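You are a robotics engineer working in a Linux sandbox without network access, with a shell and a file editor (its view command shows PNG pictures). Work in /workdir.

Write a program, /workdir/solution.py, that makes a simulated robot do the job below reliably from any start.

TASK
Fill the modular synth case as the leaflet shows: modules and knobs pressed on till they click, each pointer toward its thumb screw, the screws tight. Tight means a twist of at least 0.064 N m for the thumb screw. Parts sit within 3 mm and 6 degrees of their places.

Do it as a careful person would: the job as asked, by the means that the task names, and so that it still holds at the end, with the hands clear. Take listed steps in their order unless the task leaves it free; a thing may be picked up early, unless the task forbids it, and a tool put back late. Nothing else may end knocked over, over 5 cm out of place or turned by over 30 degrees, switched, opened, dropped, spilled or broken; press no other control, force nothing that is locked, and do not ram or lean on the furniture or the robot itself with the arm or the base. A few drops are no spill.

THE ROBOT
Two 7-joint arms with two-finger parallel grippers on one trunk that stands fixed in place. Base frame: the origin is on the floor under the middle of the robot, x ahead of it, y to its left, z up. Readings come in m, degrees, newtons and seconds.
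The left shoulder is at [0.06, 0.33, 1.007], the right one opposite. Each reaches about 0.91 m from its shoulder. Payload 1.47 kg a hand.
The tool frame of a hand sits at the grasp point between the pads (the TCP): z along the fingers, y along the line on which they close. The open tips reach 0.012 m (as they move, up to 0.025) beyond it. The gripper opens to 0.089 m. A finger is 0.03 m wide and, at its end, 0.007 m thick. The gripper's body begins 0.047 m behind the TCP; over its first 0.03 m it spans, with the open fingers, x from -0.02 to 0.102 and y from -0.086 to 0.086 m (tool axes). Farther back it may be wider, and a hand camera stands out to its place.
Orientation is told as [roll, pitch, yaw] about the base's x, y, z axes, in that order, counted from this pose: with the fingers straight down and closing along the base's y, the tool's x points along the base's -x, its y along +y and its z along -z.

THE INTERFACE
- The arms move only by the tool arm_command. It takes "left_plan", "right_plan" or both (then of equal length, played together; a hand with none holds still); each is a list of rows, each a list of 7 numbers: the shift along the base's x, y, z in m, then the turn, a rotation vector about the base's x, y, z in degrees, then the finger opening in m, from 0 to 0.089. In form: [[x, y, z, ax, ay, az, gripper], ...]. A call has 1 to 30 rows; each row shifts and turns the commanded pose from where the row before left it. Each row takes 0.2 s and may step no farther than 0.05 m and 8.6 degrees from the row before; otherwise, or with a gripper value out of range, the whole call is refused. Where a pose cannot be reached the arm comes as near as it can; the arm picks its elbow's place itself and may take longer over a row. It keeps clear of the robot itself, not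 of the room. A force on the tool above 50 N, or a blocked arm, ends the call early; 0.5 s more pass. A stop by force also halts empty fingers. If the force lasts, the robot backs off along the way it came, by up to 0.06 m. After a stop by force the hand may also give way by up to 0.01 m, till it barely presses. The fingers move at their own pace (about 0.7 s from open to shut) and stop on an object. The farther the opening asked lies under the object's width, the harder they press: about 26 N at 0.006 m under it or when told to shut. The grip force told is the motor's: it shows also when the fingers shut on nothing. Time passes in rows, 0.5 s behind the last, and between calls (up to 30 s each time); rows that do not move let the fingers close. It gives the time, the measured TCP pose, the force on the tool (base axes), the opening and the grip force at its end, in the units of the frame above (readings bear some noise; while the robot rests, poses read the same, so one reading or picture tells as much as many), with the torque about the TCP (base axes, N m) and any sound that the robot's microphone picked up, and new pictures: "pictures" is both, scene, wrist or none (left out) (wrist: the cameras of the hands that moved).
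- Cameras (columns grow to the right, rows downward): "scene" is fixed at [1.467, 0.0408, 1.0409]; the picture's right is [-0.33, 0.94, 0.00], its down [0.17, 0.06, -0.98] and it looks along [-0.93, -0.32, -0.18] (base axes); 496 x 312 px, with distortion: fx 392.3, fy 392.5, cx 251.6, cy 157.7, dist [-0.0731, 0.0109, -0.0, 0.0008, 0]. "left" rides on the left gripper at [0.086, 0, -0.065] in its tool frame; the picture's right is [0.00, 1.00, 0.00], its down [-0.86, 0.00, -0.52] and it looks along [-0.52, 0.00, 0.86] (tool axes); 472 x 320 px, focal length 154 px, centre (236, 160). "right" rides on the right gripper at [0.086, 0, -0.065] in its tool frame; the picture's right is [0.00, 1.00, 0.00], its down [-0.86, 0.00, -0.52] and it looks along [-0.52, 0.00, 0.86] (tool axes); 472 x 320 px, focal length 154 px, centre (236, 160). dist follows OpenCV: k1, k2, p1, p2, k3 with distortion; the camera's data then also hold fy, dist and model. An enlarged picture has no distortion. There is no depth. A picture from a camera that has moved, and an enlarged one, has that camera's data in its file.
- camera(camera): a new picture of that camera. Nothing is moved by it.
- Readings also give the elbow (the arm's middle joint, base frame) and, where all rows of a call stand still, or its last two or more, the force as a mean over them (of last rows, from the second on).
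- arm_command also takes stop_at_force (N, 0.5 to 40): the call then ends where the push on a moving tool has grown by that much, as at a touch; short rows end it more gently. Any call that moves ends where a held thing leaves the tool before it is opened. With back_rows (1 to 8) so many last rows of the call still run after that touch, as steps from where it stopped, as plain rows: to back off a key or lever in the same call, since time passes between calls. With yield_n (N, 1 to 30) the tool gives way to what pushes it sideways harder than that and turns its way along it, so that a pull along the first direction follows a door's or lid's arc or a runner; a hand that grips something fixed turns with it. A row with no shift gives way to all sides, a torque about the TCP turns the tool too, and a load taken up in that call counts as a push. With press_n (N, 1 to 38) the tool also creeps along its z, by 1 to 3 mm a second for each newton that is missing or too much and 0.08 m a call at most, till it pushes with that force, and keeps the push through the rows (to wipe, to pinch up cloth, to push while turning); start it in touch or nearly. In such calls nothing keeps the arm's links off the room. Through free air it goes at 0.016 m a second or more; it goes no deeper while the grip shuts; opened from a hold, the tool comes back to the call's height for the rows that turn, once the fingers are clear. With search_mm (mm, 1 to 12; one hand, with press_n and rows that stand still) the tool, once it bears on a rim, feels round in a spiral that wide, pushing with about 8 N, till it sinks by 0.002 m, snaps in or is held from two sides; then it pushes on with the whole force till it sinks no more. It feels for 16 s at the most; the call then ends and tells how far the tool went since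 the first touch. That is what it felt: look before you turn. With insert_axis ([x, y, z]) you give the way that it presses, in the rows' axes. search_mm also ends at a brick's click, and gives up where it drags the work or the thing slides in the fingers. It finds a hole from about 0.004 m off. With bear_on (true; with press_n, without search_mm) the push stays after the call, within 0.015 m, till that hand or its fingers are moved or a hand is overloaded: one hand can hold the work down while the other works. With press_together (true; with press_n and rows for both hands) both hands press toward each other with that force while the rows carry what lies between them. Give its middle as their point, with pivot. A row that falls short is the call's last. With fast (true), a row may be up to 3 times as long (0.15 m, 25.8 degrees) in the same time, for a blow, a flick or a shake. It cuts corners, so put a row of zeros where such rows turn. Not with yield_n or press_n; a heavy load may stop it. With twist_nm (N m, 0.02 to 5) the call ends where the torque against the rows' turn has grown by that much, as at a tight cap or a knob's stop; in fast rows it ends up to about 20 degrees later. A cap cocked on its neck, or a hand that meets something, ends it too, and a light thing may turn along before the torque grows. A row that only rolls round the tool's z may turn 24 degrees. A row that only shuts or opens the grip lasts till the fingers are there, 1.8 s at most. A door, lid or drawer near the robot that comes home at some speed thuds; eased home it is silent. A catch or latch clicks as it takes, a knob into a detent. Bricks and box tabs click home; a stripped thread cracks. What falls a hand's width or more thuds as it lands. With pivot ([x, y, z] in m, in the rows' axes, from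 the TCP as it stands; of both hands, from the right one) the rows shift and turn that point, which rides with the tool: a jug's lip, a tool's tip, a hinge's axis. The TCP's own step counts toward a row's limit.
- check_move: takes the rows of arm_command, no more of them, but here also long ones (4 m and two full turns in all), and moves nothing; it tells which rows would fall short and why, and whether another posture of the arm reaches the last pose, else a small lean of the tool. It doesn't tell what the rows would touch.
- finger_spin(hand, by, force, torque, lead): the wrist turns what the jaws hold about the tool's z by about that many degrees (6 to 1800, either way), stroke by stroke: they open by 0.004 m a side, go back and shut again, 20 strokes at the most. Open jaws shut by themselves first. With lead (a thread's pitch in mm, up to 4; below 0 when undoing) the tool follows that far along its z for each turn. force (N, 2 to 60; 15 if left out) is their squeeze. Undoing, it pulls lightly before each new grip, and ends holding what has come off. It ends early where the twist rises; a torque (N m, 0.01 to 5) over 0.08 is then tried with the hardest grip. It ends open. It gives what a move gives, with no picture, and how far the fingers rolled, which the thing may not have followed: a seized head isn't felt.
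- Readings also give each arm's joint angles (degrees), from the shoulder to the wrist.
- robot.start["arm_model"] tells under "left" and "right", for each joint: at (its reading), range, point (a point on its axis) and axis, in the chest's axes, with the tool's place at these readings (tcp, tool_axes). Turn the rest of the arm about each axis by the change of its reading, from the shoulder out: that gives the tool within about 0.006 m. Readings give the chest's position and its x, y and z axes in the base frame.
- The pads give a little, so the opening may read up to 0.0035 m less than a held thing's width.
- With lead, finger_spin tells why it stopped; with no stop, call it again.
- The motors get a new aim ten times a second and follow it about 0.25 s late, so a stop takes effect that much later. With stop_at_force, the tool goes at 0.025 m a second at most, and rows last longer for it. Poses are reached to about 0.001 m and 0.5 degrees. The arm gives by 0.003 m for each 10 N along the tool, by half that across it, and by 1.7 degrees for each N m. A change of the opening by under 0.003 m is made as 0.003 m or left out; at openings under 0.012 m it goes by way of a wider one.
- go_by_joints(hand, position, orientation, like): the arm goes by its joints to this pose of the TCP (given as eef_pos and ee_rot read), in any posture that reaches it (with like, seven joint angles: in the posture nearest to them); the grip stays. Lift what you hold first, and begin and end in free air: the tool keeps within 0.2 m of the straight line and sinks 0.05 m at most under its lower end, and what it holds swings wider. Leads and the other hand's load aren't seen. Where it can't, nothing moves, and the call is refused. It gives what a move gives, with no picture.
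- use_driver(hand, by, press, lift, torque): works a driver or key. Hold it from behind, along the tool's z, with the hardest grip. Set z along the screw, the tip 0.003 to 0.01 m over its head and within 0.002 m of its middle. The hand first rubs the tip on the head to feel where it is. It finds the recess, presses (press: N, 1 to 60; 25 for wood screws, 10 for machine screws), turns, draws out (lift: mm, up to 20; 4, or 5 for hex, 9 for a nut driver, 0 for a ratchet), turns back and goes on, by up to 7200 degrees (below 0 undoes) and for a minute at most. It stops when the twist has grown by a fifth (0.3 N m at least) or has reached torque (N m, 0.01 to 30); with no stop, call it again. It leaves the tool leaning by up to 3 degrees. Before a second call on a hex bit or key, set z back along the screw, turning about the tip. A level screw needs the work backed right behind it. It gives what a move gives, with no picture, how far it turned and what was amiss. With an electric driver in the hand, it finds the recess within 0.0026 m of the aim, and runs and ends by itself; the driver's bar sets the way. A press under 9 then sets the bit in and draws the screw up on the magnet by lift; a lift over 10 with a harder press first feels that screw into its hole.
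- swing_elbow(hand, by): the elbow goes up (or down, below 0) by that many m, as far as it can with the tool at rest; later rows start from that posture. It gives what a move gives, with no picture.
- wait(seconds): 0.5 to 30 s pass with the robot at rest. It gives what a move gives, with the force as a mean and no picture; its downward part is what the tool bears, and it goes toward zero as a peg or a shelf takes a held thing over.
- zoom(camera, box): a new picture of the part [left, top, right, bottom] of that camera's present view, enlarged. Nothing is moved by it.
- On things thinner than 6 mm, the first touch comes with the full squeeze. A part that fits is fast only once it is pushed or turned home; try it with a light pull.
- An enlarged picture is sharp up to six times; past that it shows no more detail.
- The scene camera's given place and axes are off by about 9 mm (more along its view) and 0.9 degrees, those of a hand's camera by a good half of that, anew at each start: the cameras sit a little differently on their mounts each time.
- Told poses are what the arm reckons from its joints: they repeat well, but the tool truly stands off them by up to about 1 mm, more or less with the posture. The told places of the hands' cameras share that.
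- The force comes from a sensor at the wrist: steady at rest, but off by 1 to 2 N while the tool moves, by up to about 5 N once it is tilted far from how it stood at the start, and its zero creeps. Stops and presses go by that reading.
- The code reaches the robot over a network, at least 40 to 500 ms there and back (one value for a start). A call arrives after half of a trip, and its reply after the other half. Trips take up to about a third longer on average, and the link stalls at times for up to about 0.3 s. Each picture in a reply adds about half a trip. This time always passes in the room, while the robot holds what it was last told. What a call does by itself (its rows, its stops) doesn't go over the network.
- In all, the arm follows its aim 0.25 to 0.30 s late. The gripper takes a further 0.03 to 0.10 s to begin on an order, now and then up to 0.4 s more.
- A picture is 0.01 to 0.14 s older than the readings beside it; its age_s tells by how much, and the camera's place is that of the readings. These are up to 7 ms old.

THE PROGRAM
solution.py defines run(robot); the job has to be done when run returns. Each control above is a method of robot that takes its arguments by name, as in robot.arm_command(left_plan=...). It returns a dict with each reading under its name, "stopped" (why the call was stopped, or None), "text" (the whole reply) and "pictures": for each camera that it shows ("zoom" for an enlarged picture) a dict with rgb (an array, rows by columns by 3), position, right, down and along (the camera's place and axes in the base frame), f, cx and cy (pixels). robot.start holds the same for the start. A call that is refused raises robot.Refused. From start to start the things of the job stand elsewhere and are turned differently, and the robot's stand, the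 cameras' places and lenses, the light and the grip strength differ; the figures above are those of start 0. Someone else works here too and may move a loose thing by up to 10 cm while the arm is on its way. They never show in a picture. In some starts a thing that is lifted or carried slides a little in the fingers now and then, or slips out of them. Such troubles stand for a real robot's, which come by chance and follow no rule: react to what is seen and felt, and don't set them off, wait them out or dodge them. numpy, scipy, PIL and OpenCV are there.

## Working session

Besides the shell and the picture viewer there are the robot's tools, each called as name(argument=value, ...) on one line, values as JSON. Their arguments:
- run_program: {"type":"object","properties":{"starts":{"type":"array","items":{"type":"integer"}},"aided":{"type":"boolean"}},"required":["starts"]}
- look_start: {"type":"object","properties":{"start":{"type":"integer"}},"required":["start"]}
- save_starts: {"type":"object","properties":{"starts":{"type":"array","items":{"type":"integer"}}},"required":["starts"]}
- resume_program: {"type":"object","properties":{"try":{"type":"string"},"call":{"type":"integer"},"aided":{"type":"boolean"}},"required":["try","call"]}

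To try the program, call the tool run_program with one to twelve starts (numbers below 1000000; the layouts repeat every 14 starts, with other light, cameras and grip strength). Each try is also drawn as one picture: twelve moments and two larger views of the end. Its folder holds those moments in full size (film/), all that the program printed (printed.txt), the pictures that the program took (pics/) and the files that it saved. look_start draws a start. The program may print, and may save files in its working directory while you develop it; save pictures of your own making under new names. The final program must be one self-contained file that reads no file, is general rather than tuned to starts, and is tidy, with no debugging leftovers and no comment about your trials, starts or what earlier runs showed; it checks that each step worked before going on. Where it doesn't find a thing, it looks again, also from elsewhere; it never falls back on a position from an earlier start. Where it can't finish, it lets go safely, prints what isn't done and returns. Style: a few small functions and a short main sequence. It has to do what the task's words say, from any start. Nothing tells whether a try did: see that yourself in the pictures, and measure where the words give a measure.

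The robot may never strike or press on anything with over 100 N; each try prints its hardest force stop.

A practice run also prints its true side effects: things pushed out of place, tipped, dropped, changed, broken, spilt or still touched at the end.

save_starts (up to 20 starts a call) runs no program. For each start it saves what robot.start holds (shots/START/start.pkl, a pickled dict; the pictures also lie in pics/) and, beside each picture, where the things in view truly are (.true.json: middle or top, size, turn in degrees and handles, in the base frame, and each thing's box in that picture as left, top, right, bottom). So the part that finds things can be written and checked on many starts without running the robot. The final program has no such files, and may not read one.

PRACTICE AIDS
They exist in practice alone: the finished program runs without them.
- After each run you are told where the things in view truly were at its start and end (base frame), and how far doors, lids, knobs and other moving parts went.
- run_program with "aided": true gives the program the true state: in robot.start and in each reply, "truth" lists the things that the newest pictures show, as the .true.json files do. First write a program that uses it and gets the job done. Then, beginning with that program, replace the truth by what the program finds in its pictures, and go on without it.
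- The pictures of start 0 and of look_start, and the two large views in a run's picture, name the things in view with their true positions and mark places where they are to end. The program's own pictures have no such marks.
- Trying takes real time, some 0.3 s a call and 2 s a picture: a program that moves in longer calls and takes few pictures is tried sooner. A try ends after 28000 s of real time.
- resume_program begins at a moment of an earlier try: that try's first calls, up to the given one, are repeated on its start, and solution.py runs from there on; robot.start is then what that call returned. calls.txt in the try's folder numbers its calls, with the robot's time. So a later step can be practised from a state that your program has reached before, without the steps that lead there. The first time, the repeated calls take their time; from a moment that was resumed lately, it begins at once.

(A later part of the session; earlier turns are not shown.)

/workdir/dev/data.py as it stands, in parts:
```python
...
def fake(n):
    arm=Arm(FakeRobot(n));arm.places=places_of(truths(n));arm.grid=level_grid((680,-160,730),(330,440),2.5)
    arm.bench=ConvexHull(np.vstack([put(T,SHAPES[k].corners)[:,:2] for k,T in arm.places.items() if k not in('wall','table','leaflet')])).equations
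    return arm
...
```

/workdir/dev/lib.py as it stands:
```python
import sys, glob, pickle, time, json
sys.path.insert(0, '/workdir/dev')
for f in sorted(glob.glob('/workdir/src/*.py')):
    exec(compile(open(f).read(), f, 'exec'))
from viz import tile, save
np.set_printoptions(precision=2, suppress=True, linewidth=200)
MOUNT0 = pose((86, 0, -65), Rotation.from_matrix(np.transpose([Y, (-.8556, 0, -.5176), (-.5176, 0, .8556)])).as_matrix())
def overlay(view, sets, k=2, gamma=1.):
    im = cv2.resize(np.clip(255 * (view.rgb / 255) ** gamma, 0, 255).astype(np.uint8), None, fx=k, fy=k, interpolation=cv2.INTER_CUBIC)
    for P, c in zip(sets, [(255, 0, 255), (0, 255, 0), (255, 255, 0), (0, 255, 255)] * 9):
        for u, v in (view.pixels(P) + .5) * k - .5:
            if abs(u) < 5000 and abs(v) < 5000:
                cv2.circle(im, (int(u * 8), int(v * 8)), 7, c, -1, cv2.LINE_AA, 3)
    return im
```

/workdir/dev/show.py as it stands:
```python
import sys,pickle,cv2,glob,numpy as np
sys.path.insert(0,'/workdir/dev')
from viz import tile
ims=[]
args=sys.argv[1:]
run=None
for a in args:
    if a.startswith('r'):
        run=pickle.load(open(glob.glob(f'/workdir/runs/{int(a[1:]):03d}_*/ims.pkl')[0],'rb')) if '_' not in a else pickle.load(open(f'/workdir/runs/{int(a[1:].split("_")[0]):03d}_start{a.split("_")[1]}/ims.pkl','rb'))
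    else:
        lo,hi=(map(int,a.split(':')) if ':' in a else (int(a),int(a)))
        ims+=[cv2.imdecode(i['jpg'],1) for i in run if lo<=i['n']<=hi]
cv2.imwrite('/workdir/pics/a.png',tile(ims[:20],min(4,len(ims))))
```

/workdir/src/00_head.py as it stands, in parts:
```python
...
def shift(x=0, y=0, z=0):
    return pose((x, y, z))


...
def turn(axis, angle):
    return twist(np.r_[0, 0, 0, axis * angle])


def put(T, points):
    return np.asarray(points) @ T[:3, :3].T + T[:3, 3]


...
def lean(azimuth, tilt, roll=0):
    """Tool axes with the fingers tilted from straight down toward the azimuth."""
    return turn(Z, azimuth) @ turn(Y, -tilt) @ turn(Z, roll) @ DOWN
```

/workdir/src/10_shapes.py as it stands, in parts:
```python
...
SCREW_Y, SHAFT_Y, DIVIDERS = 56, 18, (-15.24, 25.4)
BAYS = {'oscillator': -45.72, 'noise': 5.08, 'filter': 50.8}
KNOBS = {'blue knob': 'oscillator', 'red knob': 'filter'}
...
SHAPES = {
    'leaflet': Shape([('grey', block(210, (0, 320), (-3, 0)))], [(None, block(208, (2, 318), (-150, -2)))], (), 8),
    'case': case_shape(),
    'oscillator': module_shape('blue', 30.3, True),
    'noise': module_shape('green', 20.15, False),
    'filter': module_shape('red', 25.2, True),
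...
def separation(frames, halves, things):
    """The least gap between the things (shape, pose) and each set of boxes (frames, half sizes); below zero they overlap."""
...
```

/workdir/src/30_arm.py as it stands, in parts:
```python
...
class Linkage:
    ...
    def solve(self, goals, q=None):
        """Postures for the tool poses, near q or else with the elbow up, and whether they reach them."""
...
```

```bash
cd /workdir && cut -c1-400 runs/016_start8/trace.txt | grep -v "^ " | sed -n '10,13p;40,120p'; python dev/show.py r16_8 17:36; grep -v "^ " runs/016_start11/trace.txt | cut -c1-300 | tail -5
```

```text
[41 t88]   fit 5 filter held 0.90 [737.3 -29.9 840. ] d [-0.1  0.1  0.  -0.4  0.2 -0.1]
[45 t93]   fit 6 case  0.92 [726.1 -79.6 751.4] d [-0.6  0.4  0.1  0.   0.3  0. ]
[46 t93]   fit 7 filter held 0.90 [737.4 -30.8 811.4] d [ 0.   0.  -0.   0.1  0.  -0. ]
[49 t101]   * arm_command {'stop_at_force': 25} | stop: stopped in row 11 : touch | heard: snap F [-0.3, -0.2, 0.3] T [0.02, 0.06, 0.01] p [0.7598, -0.035, 0.7991] w 0.0259 q [30.6, 65.6, -12.2, 47.5, 2.1, 55.6, 38.5] {}
[103 t194]   fit 20 screw 3  0.89 [ 525.2 -272.1  747.8] d [-0.2  0.2  0.2 -0.1 -0.   0.1]
[109 t205]   fit 21 screw 3 held 0.90 [682.5 -17.2 824.8] d [-0.   0.1 -0.4  0.1 -0.1  0.2]
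[113 t210]   fit 22 filter  0.96 [736.8 -30.2 763.2] d [-0.6  0.2  0.3 -0.   0.1 -0.1]
[114 t210]   fit 23 screw 3 held 0.93 [683.2 -17.7 794.5] d [-0.   0.  -0.   0.1  0.  -0.1]
[117 t215]   * arm_command {'stop_at_force': 3} | stop: stopped in row 6 : touch | heard: None F [0.0, -0.3, 0.4] T [0.03, 0.02, 0.0] p [0.6821, -0.0175, 0.8024] w 0.0161 q [28.7, 58.0, -3.6, 56.0, 2.7, 66.1, 23.8] {}
[117 t215] short 5.586547358736676
[119 t274]   * finger_spin {'hand': 'right', 'by': 1800, 'lead': 0.7, 'torque': 0.09} | stop:  | heard: None F [0.0, 0.0, 0.3] T [-0.01, 0.0, -0.01] p [0.6834, -0.0172, 0.8003] w 0.0248 q [37.2, 60.7, -21.3, 54.2, 19.7, 68.4, 157.5] {'fingers rolled': 1040.0, 'strokes': 7}
[119 t274] , 41.4]
right_contact_force: [0.0, 0.0, 0.3]
right_mean force: [0.01, 0.05, 0.35]
right_torque: [-0.01, 0.0, -0.01]
right_gripper_width: 0.0248
right_grip_force: 0.2
right_joint angles: [37.2, 60.7, -21.3, 54.2, 19.7, 68.4, 157.5]
right_elbow: [0.294, -0.1759, 1.108]
chest position: [0.0, -0.0, 1.007]
chest axes: [[1.0, 0.0, 0.0], [0.0, 1.0, 0.0], [0.0, 0.0, 1.0]]
fingers rolled: 1040.0
strokes: 7 [   1.3    0.5    3.5    0.1   -0.9 -140.7]
[121 t276]   * wait {'seconds': 0.5} | stop:  | heard: None F [0.0, 0.0, 0.3] T [0.0, 0.0, -0.02] p [0.6834, -0.0172, 0.8003] w 0.0248 q [37.2, 60.7, -21.3, 54.2, 19.7, 68.4, 157.5] {}
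[121 t276] TRUTH [('thumb screw', [0.556, 0.036, 0.738], 178.0, 90), ('thumb screw', [0.632, -0.282, 0.738], -8.0, 90), ('thumb screw', [0.683, -0.018, 0.775], -148.0, 0), ('screw block', [0.525, -0.272, 0.738], 180.0, 0)]
[122 t343]   * finger_spin {'hand': 'right', 'by': 1800, 'lead': 0.7, 'torque': 0.09} | stop:  | heard: None F [0.2, 0.0, 0.2] T [-0.02, 0.03, -0.01] p [0.683, -0.0175, 0.7985] w 0.0248 q [36.5, 60.6, -20.2, 54.4, 19.5, 68.2, 157.6] {'fingers rolled': 1080.0, 'strokes': 7}
[122 t343] 1.0]
right_contact_force: [0.2, 0.0, 0.2]
right_mean force: [0.11, -0.13, 0.23]
right_torque: [-0.02, 0.03, -0.01]
right_gripper_width: 0.0248
right_grip_force: 0.1
right_joint angles: [36.5, 60.6, -20.2, 54.4, 19.5, 68.2, 157.6]
right_elbow: [0.2951, -0.178, 1.1079]
chest position: [0.0, -0.0, 1.007]
chest axes: [[1.0, 0.0, 0.0], [0.0, 1.0, 0.0], [0.0, 0.0, 1.0]]
fingers rolled: 1080.0
strokes: 7 [   0.9    0.2    1.7   -0.     0.1 -141.2]
[124 t345]   * wait {'seconds': 0.5} | stop:  | heard: None F [0.1, -0.1, 0.3] T [0.0, 0.01, -0.01] p [0.683, -0.0174, 0.7986] w 0.0248 q [36.5, 60.6, -20.2, 54.4, 19.5, 68.2, 157.6] {}
[124 t345] TRUTH [('thumb screw', [0.556, 0.036, 0.738], 178.0, 90), ('thumb screw', [0.632, -0.282, 0.738], -8.0, 90), ('thumb screw', [0.683, -0.018, 0.773], -146.0, 0), ('screw block', [0.525, -0.272, 0.738], 180.0, 0)]
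[125 t365]   * finger_spin {'hand': 'right', 'by': 1800, 'lead': 0.7, 'torque': 0.09} | stop: the twist at the wrist rose to the torque asked for | heard: None F [-0.1, 0.1, 0.3] T [-0.04, -0.02, 0.0] p [0.683, -0.017, 0.7982] w 0.0248 q [19.6, 59.0, 13.3, 56.0, -11.8, 66.0, -32.3] {'fingers rolled': 31.0, 'strokes': 2}
[125 t365] e: [-0.21, 0.07, 0.32]
right_torque: [-0.04, -0.02, 0.0]
right_gripper_width: 0.0248
right_grip_force: 0.0
right_joint angles: [19.6, 59.0, 13.3, 56.0, -11.8, 66.0, -32.3]
right_elbow: [0.317, -0.2252, 1.114]
chest position: [0.0, -0.0, 1.007]
chest axes: [[1.0, 0.0, 0.0], [0.0, 1.0, 0.0], [0.0, 0.0, 1.0]]
fingers rolled: 31.0
strokes: 2
stopped: the twist at the wrist rose to the torque asked for [ 0.9  0.7  1.4  1.   0.3 61.6]
[127 t367]   * wait {'seconds': 0.5} | stop:  | heard: None F [-0.1, 0.1, 0.3] T [-0.04, -0.02, -0.01] p [0.683, -0.017, 0.7982] w 0.0248 q [19.6, 59.0, 13.3, 56.0, -11.8, 66.0, -32.3] {}
[127 t367] TRUTH [('thumb screw', [0.556, 0.036, 0.738], 178.0, 90), ('thumb screw', [0.632, -0.282, 0.738], -8.0, 90), ('thumb screw', [0.683, -0.018, 0.773], 180.0, 0), ('screw block', [0.525, -0.272, 0.738], 180.0, 0)]
[127 t367] release filter q [ 20.  59.  13.  56. -12.  66. -32.]
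[130 t370] locate red knob q [ 20.  57.  14.  54. -11.  71. -33.]
[132 t374]   fit 28 red knob  0.93 [ 625.8 -339.5  738.2] d [  0.9   0.5  -1.4  -0.   -0.  -17.2]
[132 t374] plan red knob w20 c0.75 t10@34 > t10@-14 filter [725.4 -27.5 799.4] True 0.5s
[137 t382]   fit 29 red knob  0.83 [ 626.  -339.3  738.3] d [ 0.2  0.2  0.1  0.   0.  -0. ]
[143 t393]   fit 30 red knob held 0.83 [719.8 -25.4 823. ] d [ 0.7 -0.1  0.3 -0.6 -0.  -0.1]
[146 t396]   fit 31 filter  0.89 [736.3 -29.7 763.2] d [-0.6  0.5  0.   0.   0.1  0.1]
[147 t396]   fit 32 red knob held 0.88 [719.2 -26.4 803.3] d [ 0.4 -0.1  0.4 -0.1 -0.4 -0.3]
[152 t403]   * arm_command {'stop_at_force': 4} | stop: stopped in row 5 : touch | heard: None F [1.8, -0.4, -0.7] T [-0.01, -0.07, -0.01] p [0.7252, -0.0271, 0.8114] w 0.0199 q [28.7, 59.1, -5.0, 55.0, -2.2, 58.5, 40.0] {}
[152 t403] short 12.829239960801894
[154 t406]   * arm_command {'stop_at_force': 25} | stop:  | heard: snap F [-5.2, -6.2, 19.4] T [-0.17, 0.26, 0.04] p [0.7263, -0.0273, 0.7976] w 0.0199 q [28.3, 59.9, -4.6, 55.9, -1.9, 56.2, 39.3] {}
[154 t406] True [ 2.3 -0.3 -1.   0.3 -0.2  0.2]
[155 t406] release filter q [28. 60. -5. 56. -2. 56. 39.]
[158 t412] locate red knob q [28. 56. -4. 55. -2. 61. 39.]
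[160 t415]   fit 36 red knob  0.99 [719.1 -26.  781. ] d [-1.9 -0.1  3.3 -0.4  0.1  0. ]
[161 t417]   * wait {'seconds': 0.5} | stop:  | heard: None F [0.3, -0.2, 0.2] T [0.01, 0.06, 0.0] p [0.6588, -0.0542, 0.8795] w 0.029 q [20.3, 31.4, 5.3, 93.4, -4.1, 40.5, 2.7] {}
[161 t417] TRUTH [('blue knob', [0.726, -0.268, 0.738], 171.0, 0), ('red knob', [0.719, -0.026, 0.781], 77.0, 0)]
[39 t88]   * arm_command {} | stop: stopped in row 6 : the held thing left the tool | heard: None F [0.4, 0.2, 0.0] T [-0.03, 0.05, -0.02] p [0.5932, -0.1681, 0.8775] w 0.0 q [-2.2, 22.8, 20.9, 104.0, -7.6, 54.4, 45.2] {}
[39 t88] !! TROUBLE a move was stopped in row 6 (right hand): the held thing left the tool; the commanded pose is now the measured one
[39 t88] Traceback (most recent call last):
<run_path>.Trouble: a move was stopped in row 6 (right hand): the held thing left the tool; the commanded pose is now the measured one
```

View /workdir/pics/a.png

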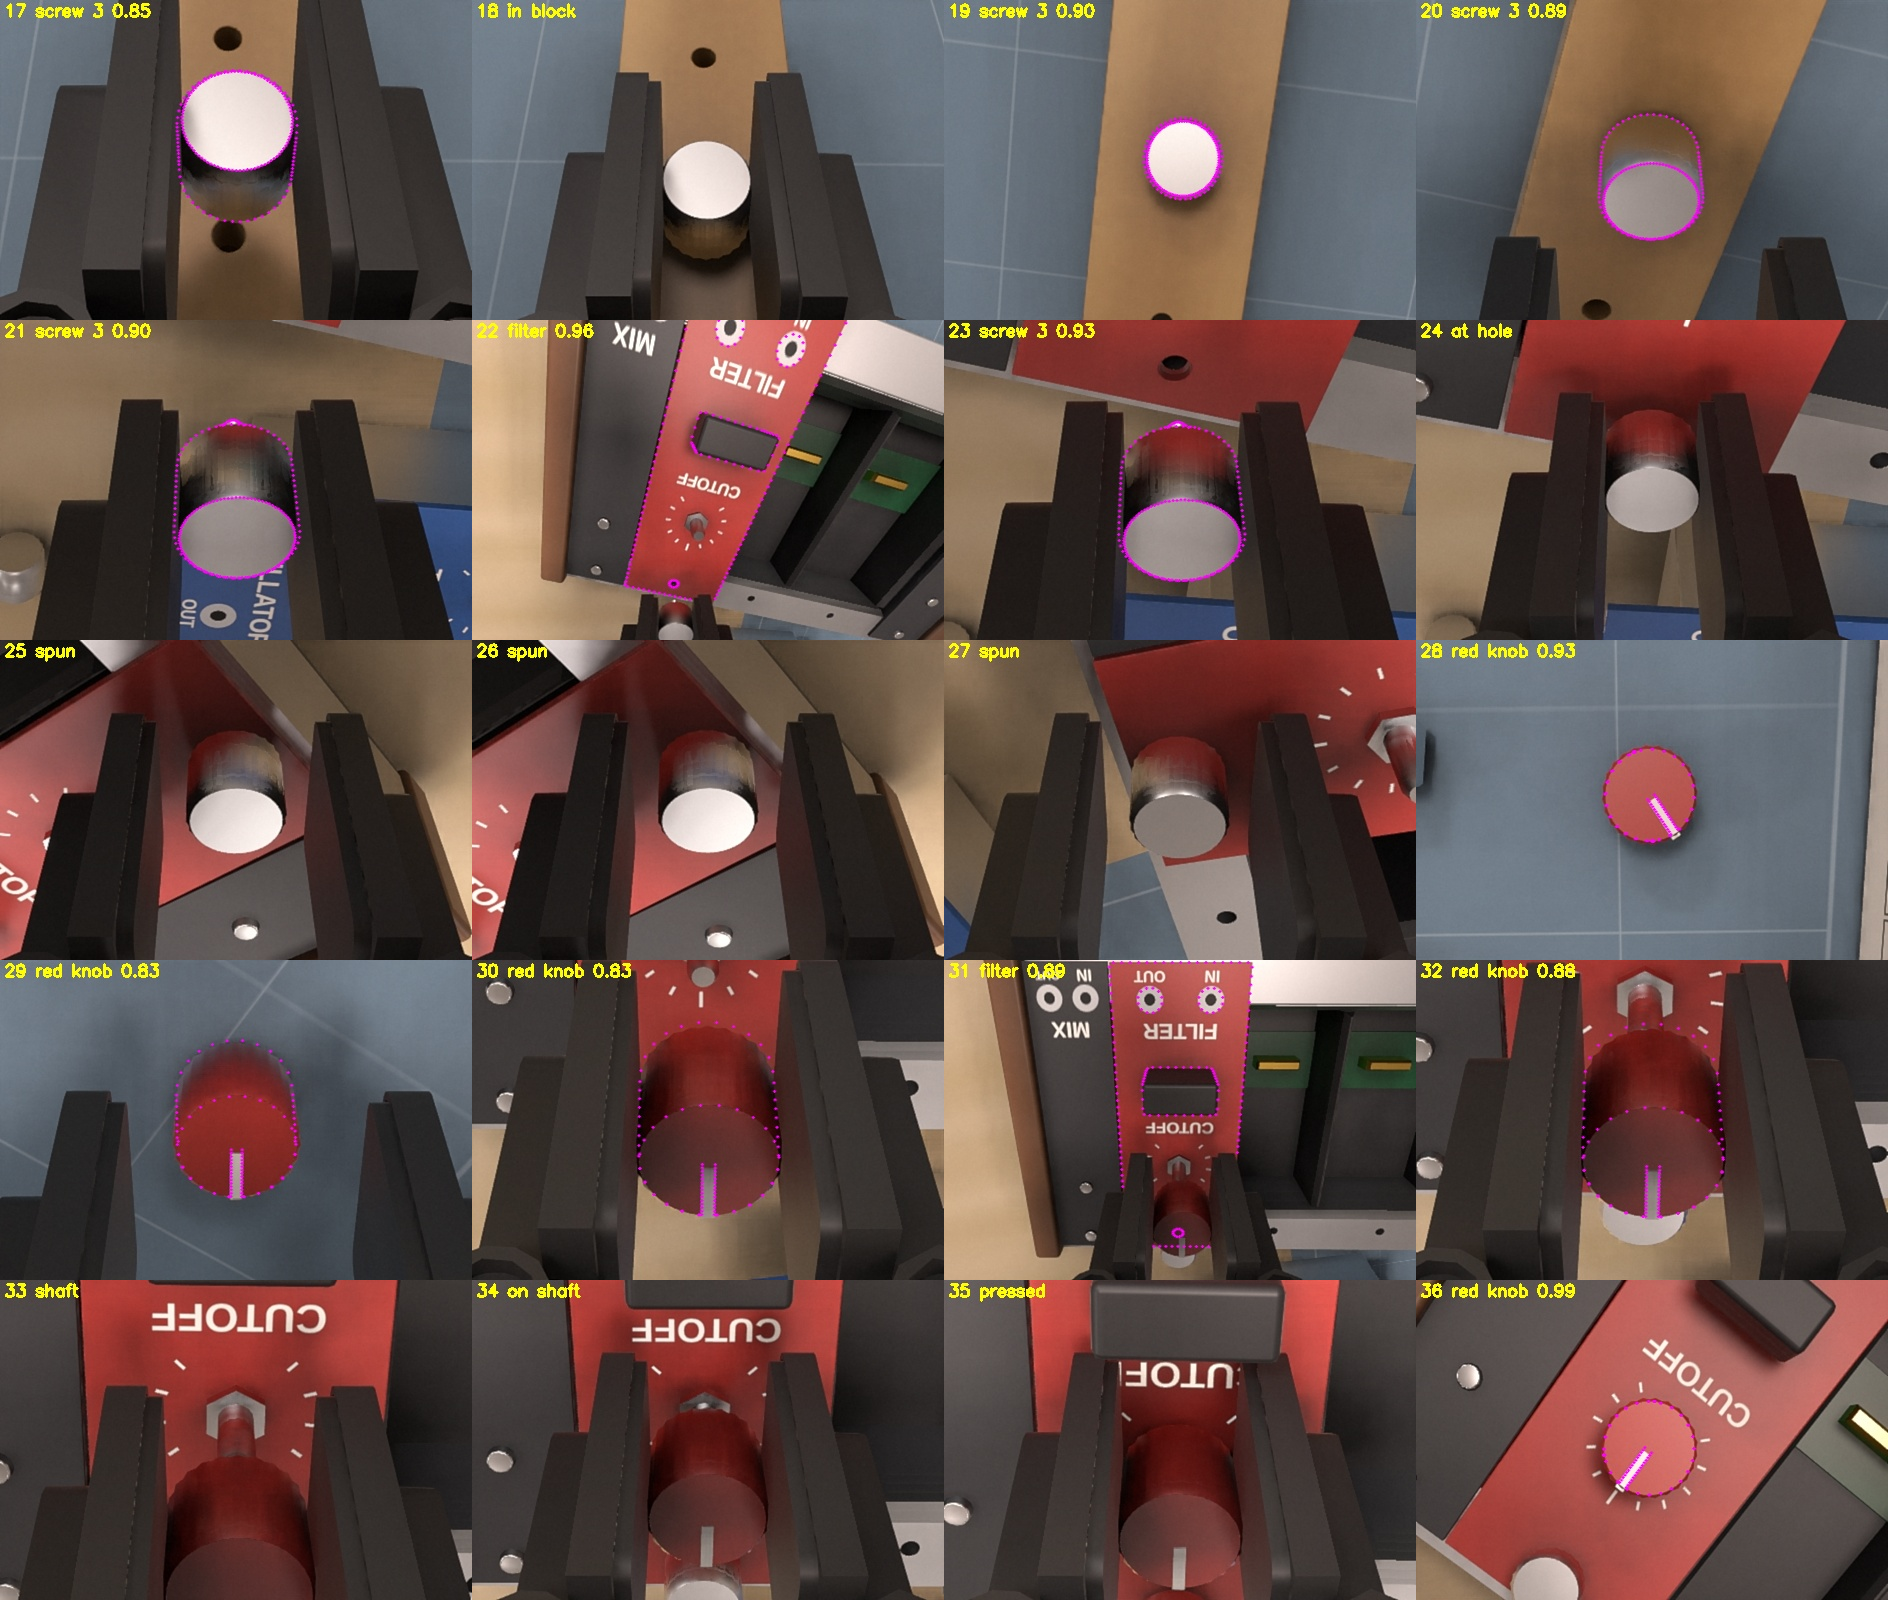

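```bash
cd /workdir && cat > dev/t.py <<'E'
from data import *
arm=fake(5);L=arm.linkage;print(L.low,L.high,L.shoulder)
for z in (745,770,795):
  for lo in (36,25,15,5):
    L.low[3]=lo;row=[]
    for tilt in (0,10,20,30,40,50,60,70):
        r=np.arange(700,930,2.)
        T=np.array([shift(*L.shoulder[:2],z)@turn(Z,10)@shift(x)@lean(0,tilt)@shift(z=-25.3) for x in r])
        q,ok=L.solve(T);row.append(int(r[ok].max()) if ok.any() else 0)
    print(z,lo,row)
for s in range(14):
    a=fake(s);T=a.places['noise'];c=put(T,SHAPES['noise'].middle);u=(c-L.shoulder)*(1,1,0);u/=norm(u)
    print(s,'r',round(norm((c-L.shoulder)[:2])),'handle r',round(norm((put(T,(0,-20,42))-L.shoulder)[:2])),'y.rad',round(T[:3,1]@u,2),'z.rad',round(T[:3,2]@u,2), 'zz',round(T[2,2],2))
E
python dev/t.py
```

```text
[-160. -101. -160.   36. -160.  -80. -160.] [160. 103. 160. 166. 160. 163. 160.] [  60.03 -330.01 1007.1 ]
745 36 [720, 766, 808, 842, 870, 884, 888, 880]
745 25 [724, 770, 812, 846, 874, 888, 892, 884]
745 15 [724, 770, 812, 848, 874, 890, 892, 884]
745 5 [724, 770, 812, 848, 874, 890, 892, 884]
770 36 [720, 766, 808, 844, 872, 890, 896, 888]
770 25 [724, 770, 812, 848, 876, 894, 900, 894]
770 15 [724, 770, 812, 850, 876, 894, 900, 894]
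770 5 [724, 770, 812, 850, 876, 894, 900, 894]
795 36 [718, 764, 808, 846, 876, 894, 902, 898]
795 25 [722, 770, 812, 850, 880, 898, 906, 902]
795 15 [722, 770, 812, 850, 880, 898, 906, 902]
795 5 [722, 770, 812, 850, 880, 898, 906, 902]
0 r 862 handle r 866 y.rad -0.16 z.rad 0.0 zz 1.0
1 r 870 handle r 871 y.rad -0.03 z.rad 0.0 zz 1.0
2 r 683 handle r 702 y.rad -1.0 z.rad -0.1 zz 0.09
3 r 657 handle r 674 y.rad -0.98 z.rad -0.2 zz 0.09
4 r 835 handle r 842 y.rad 0.39 z.rad 0.92 zz 0.09
5 r 863 handle r 886 y.rad -0.44 z.rad 0.89 zz 0.09
6 r 871 handle r 873 y.rad -0.07 z.rad 0.0 zz 1.0
7 r 856 handle r 835 y.rad 0.27 z.rad -0.96 zz 0.09
8 r 811 handle r 835 y.rad -0.94 z.rad 0.33 zz 0.09
9 r 863 handle r 847 y.rad -0.01 z.rad -1.0 zz 0.09
10 r 851 handle r 848 y.rad 0.18 z.rad 0.0 zz 1.0
11 r 829 handle r 832 y.rad -0.69 z.rad -0.72 zz 0.09
12 r 714 handle r 696 y.rad 0.99 z.rad 0.11 zz 0.09
13 r 869 handle r 874 y.rad -0.25 z.rad 0.0 zz 1.0
```

```bash
cd /workdir && cat > dev/t.py <<'E'
from data import *
def route(arm,reach):
    start=arm.places['case'];holes=put(start,[(x,SCREW_Y,0) for x in BAYS.values()])-arm.linkage.shoulder
    slides=np.array([[put(turn(Z,a),(d,0,0)) for d in range(0,300,8)] for a in range(0,360,6)])
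    frames=np.array([[shift(*v)@start@shift(z=22)] for v in slides.reshape(-1,3)])
    cost=norm(slides,axis=2)+1e4*(norm((slides[...,None,:]+holes)[...,:2],axis=3).max(2)>reach)
    room={}
    for n in ('block','leaflet',*KNOBS):
        g=separation(frames,np.array([[119,69,22]]),[(SHAPES[n],arm.places[n])]).reshape(cost.shape)
        room[n]=np.minimum.accumulate(np.where(g<g[:,:1]-.5,g,99),1)
        cost+=(150 if n in KNOBS else 1e4)*(room[n]<12)
    k=np.unravel_index(cost.argmin(),cost.shape)
    return slides[k].round(),round(cost[k]),{n:int(r[k]) for n,r in room.items() if r[k]<25}
for s in range(14):
    arm=fake(s);print(s,*[route(arm,r) for r in (690,705)])
E
python dev/t.py
```

```text
0 (array([-95.,  10.,   0.]), 96, {}) (array([-78., -17.,   0.]), 80, {})
1 (array([-66.,  29.,   0.]), 72, {'block': 13}) (array([-48.,   5.,   0.]), 48, {'block': 12, 'red knob': 22})
2 (array([-94.,  20.,   0.]), 246, {'block': 20, 'red knob': -16}) (array([-78.,  17.,   0.]), 230, {'block': 20, 'red knob': -2})
3 (array([-95., -10.,   0.]), 96, {'block': 22}) (array([-78., -17.,   0.]), 80, {'block': 21})
4 (array([0., 0., 0.]), 10000, {}) (array([-38., -12.,   0.]), 190, {'block': 15, 'blue knob': 20, 'red knob': -8})
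5 (array([-32.,  -3.,   0.]), 32, {}) (array([-24.,   3.,   0.]), 24, {})
6 (array([-71.,  64.,   0.]), 96, {'block': 15, 'blue knob': 23}) (array([-48.,   5.,   0.]), 48, {'block': 12})
7 (array([-95.,  10.,   0.]), 246, {'block': 21, 'leaflet': 20, 'red knob': -17}) (array([-80.,   8.,   0.]), 230, {'block': 21, 'leaflet': 20, 'red knob': -17})
8 (array([-8., -1.,  0.]), 8, {}) (array([0., 0., 0.]), 0, {})
9 (array([-35.,  20.,   0.]), 40, {'block': 13}) (array([-24.,   3.,   0.]), 24, {'block': 16})
10 (array([-78., -17.,   0.]), 80, {}) (array([-64.,  -7.,   0.]), 64, {})
11 (array([0., 0., 0.]), 0, {}) (array([0., 0., 0.]), 0, {})
12 (array([-247.,   26.,    0.]), 248, {'blue knob': 23, 'red knob': 15}) (array([-231.,   24.,    0.]), 232, {'red knob': 18})
13 (array([0., 0., 0.]), 10000, {}) (array([0., 0., 0.]), 10000, {})
```

```bash
cd /workdir && cat > dev/t.py <<'E'
from data import *
def route(arm,reach,margin=12):
    start=arm.places['case'];holes=[(x,SCREW_Y,0,1) for x in BAYS.values()]
    d=np.arange(0,300,8)
    rates=(0,.15,-.15,.3,-.3,.5,-.5)
    P=np.array([[shift(*put(turn(Z,a),(x,0,0)))@start@turn(Z,r*x) for x in d] for a in range(0,360,10) for r in rates])
    rot=np.array([[r*x for x in d] for a in range(0,360,10) for r in rates])
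    cost=d+3*abs(rot)+1e4*(norm(np.swapaxes(P@np.transpose(holes),-1,-2)[...,:2]-arm.linkage.shoulder[:2],axis=3).max(2)>reach)
    room={}
    for n in ('block','leaflet',*KNOBS):
        g=separation(P.reshape(-1,1,4,4)@shift(z=22),np.array([[119,69,22]]),[(SHAPES[n],arm.places[n])]).reshape(cost.shape)
        room[n]=np.minimum.accumulate(np.where(g<g[:,:1]-.5,g,99),1)
        cost+=(150 if n in KNOBS else 1e4)*(room[n]<margin)
    k=np.unravel_index(cost.argmin(),cost.shape)
    return (P[k]-start)[:2,3].round(),int(rot[k]),round(cost[k]),{n:int(r[k]) for n,r in room.items() if r[k]<margin}
for s in range(14):
    arm=fake(s);t=time.time();print(s,*[route(arm,r) for r in (695,708)],round(time.time()-t))
E
python dev/t.py
```

```text
0 (array([-88.,   0.]), 0, 88, {}) (array([-71., -13.]), 0, 72, {}) 1
1 (array([-62.,  36.]), 0, 72, {}) (array([-39.,  -7.]), 0, 40, {}) 1
2 (array([-68., -25.]), -10, 104, {}) (array([-61., -51.]), 0, 80, {}) 1
3 (array([-83., -30.]), 0, 88, {}) (array([-80.,   0.]), 0, 80, {}) 1
4 (array([-53.,  19.]), 16, 106, {}) (array([-30., -11.]), 9, 61, {}) 1
5 (array([-30.,  11.]), 0, 32, {}) (array([-15.,   5.]), 0, 16, {}) 1
6 (array([-67.,  57.]), 0, 88, {}) (array([-45.,  16.]), 0, 48, {}) 1
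7 (array([-88.,   0.]), 0, 238, {'red knob': -17}) (array([-71., -13.]), 0, 222, {'red knob': -16}) 1
8 (array([-6.,  5.]), 0, 8, {}) (array([0., 0.]), 0, 0, {}) 1
9 (array([-31.,  26.]), 0, 40, {}) (array([-16.,   0.]), 0, 16, {}) 1
10 (array([-72.,   0.]), 0, 72, {}) (array([-63.,  11.]), 0, 64, {}) 1
11 (array([0., 0.]), 0, 0, {}) (array([0., 0.]), 0, 0, {}) 1
12 (array([-252.,   44.]), 0, 256, {}) (array([-236.,   42.]), 0, 240, {}) 1
13 (array([-55.,  46.]), 21, 137, {}) (array([-39.,   7.]), 12, 76, {}) 1
```

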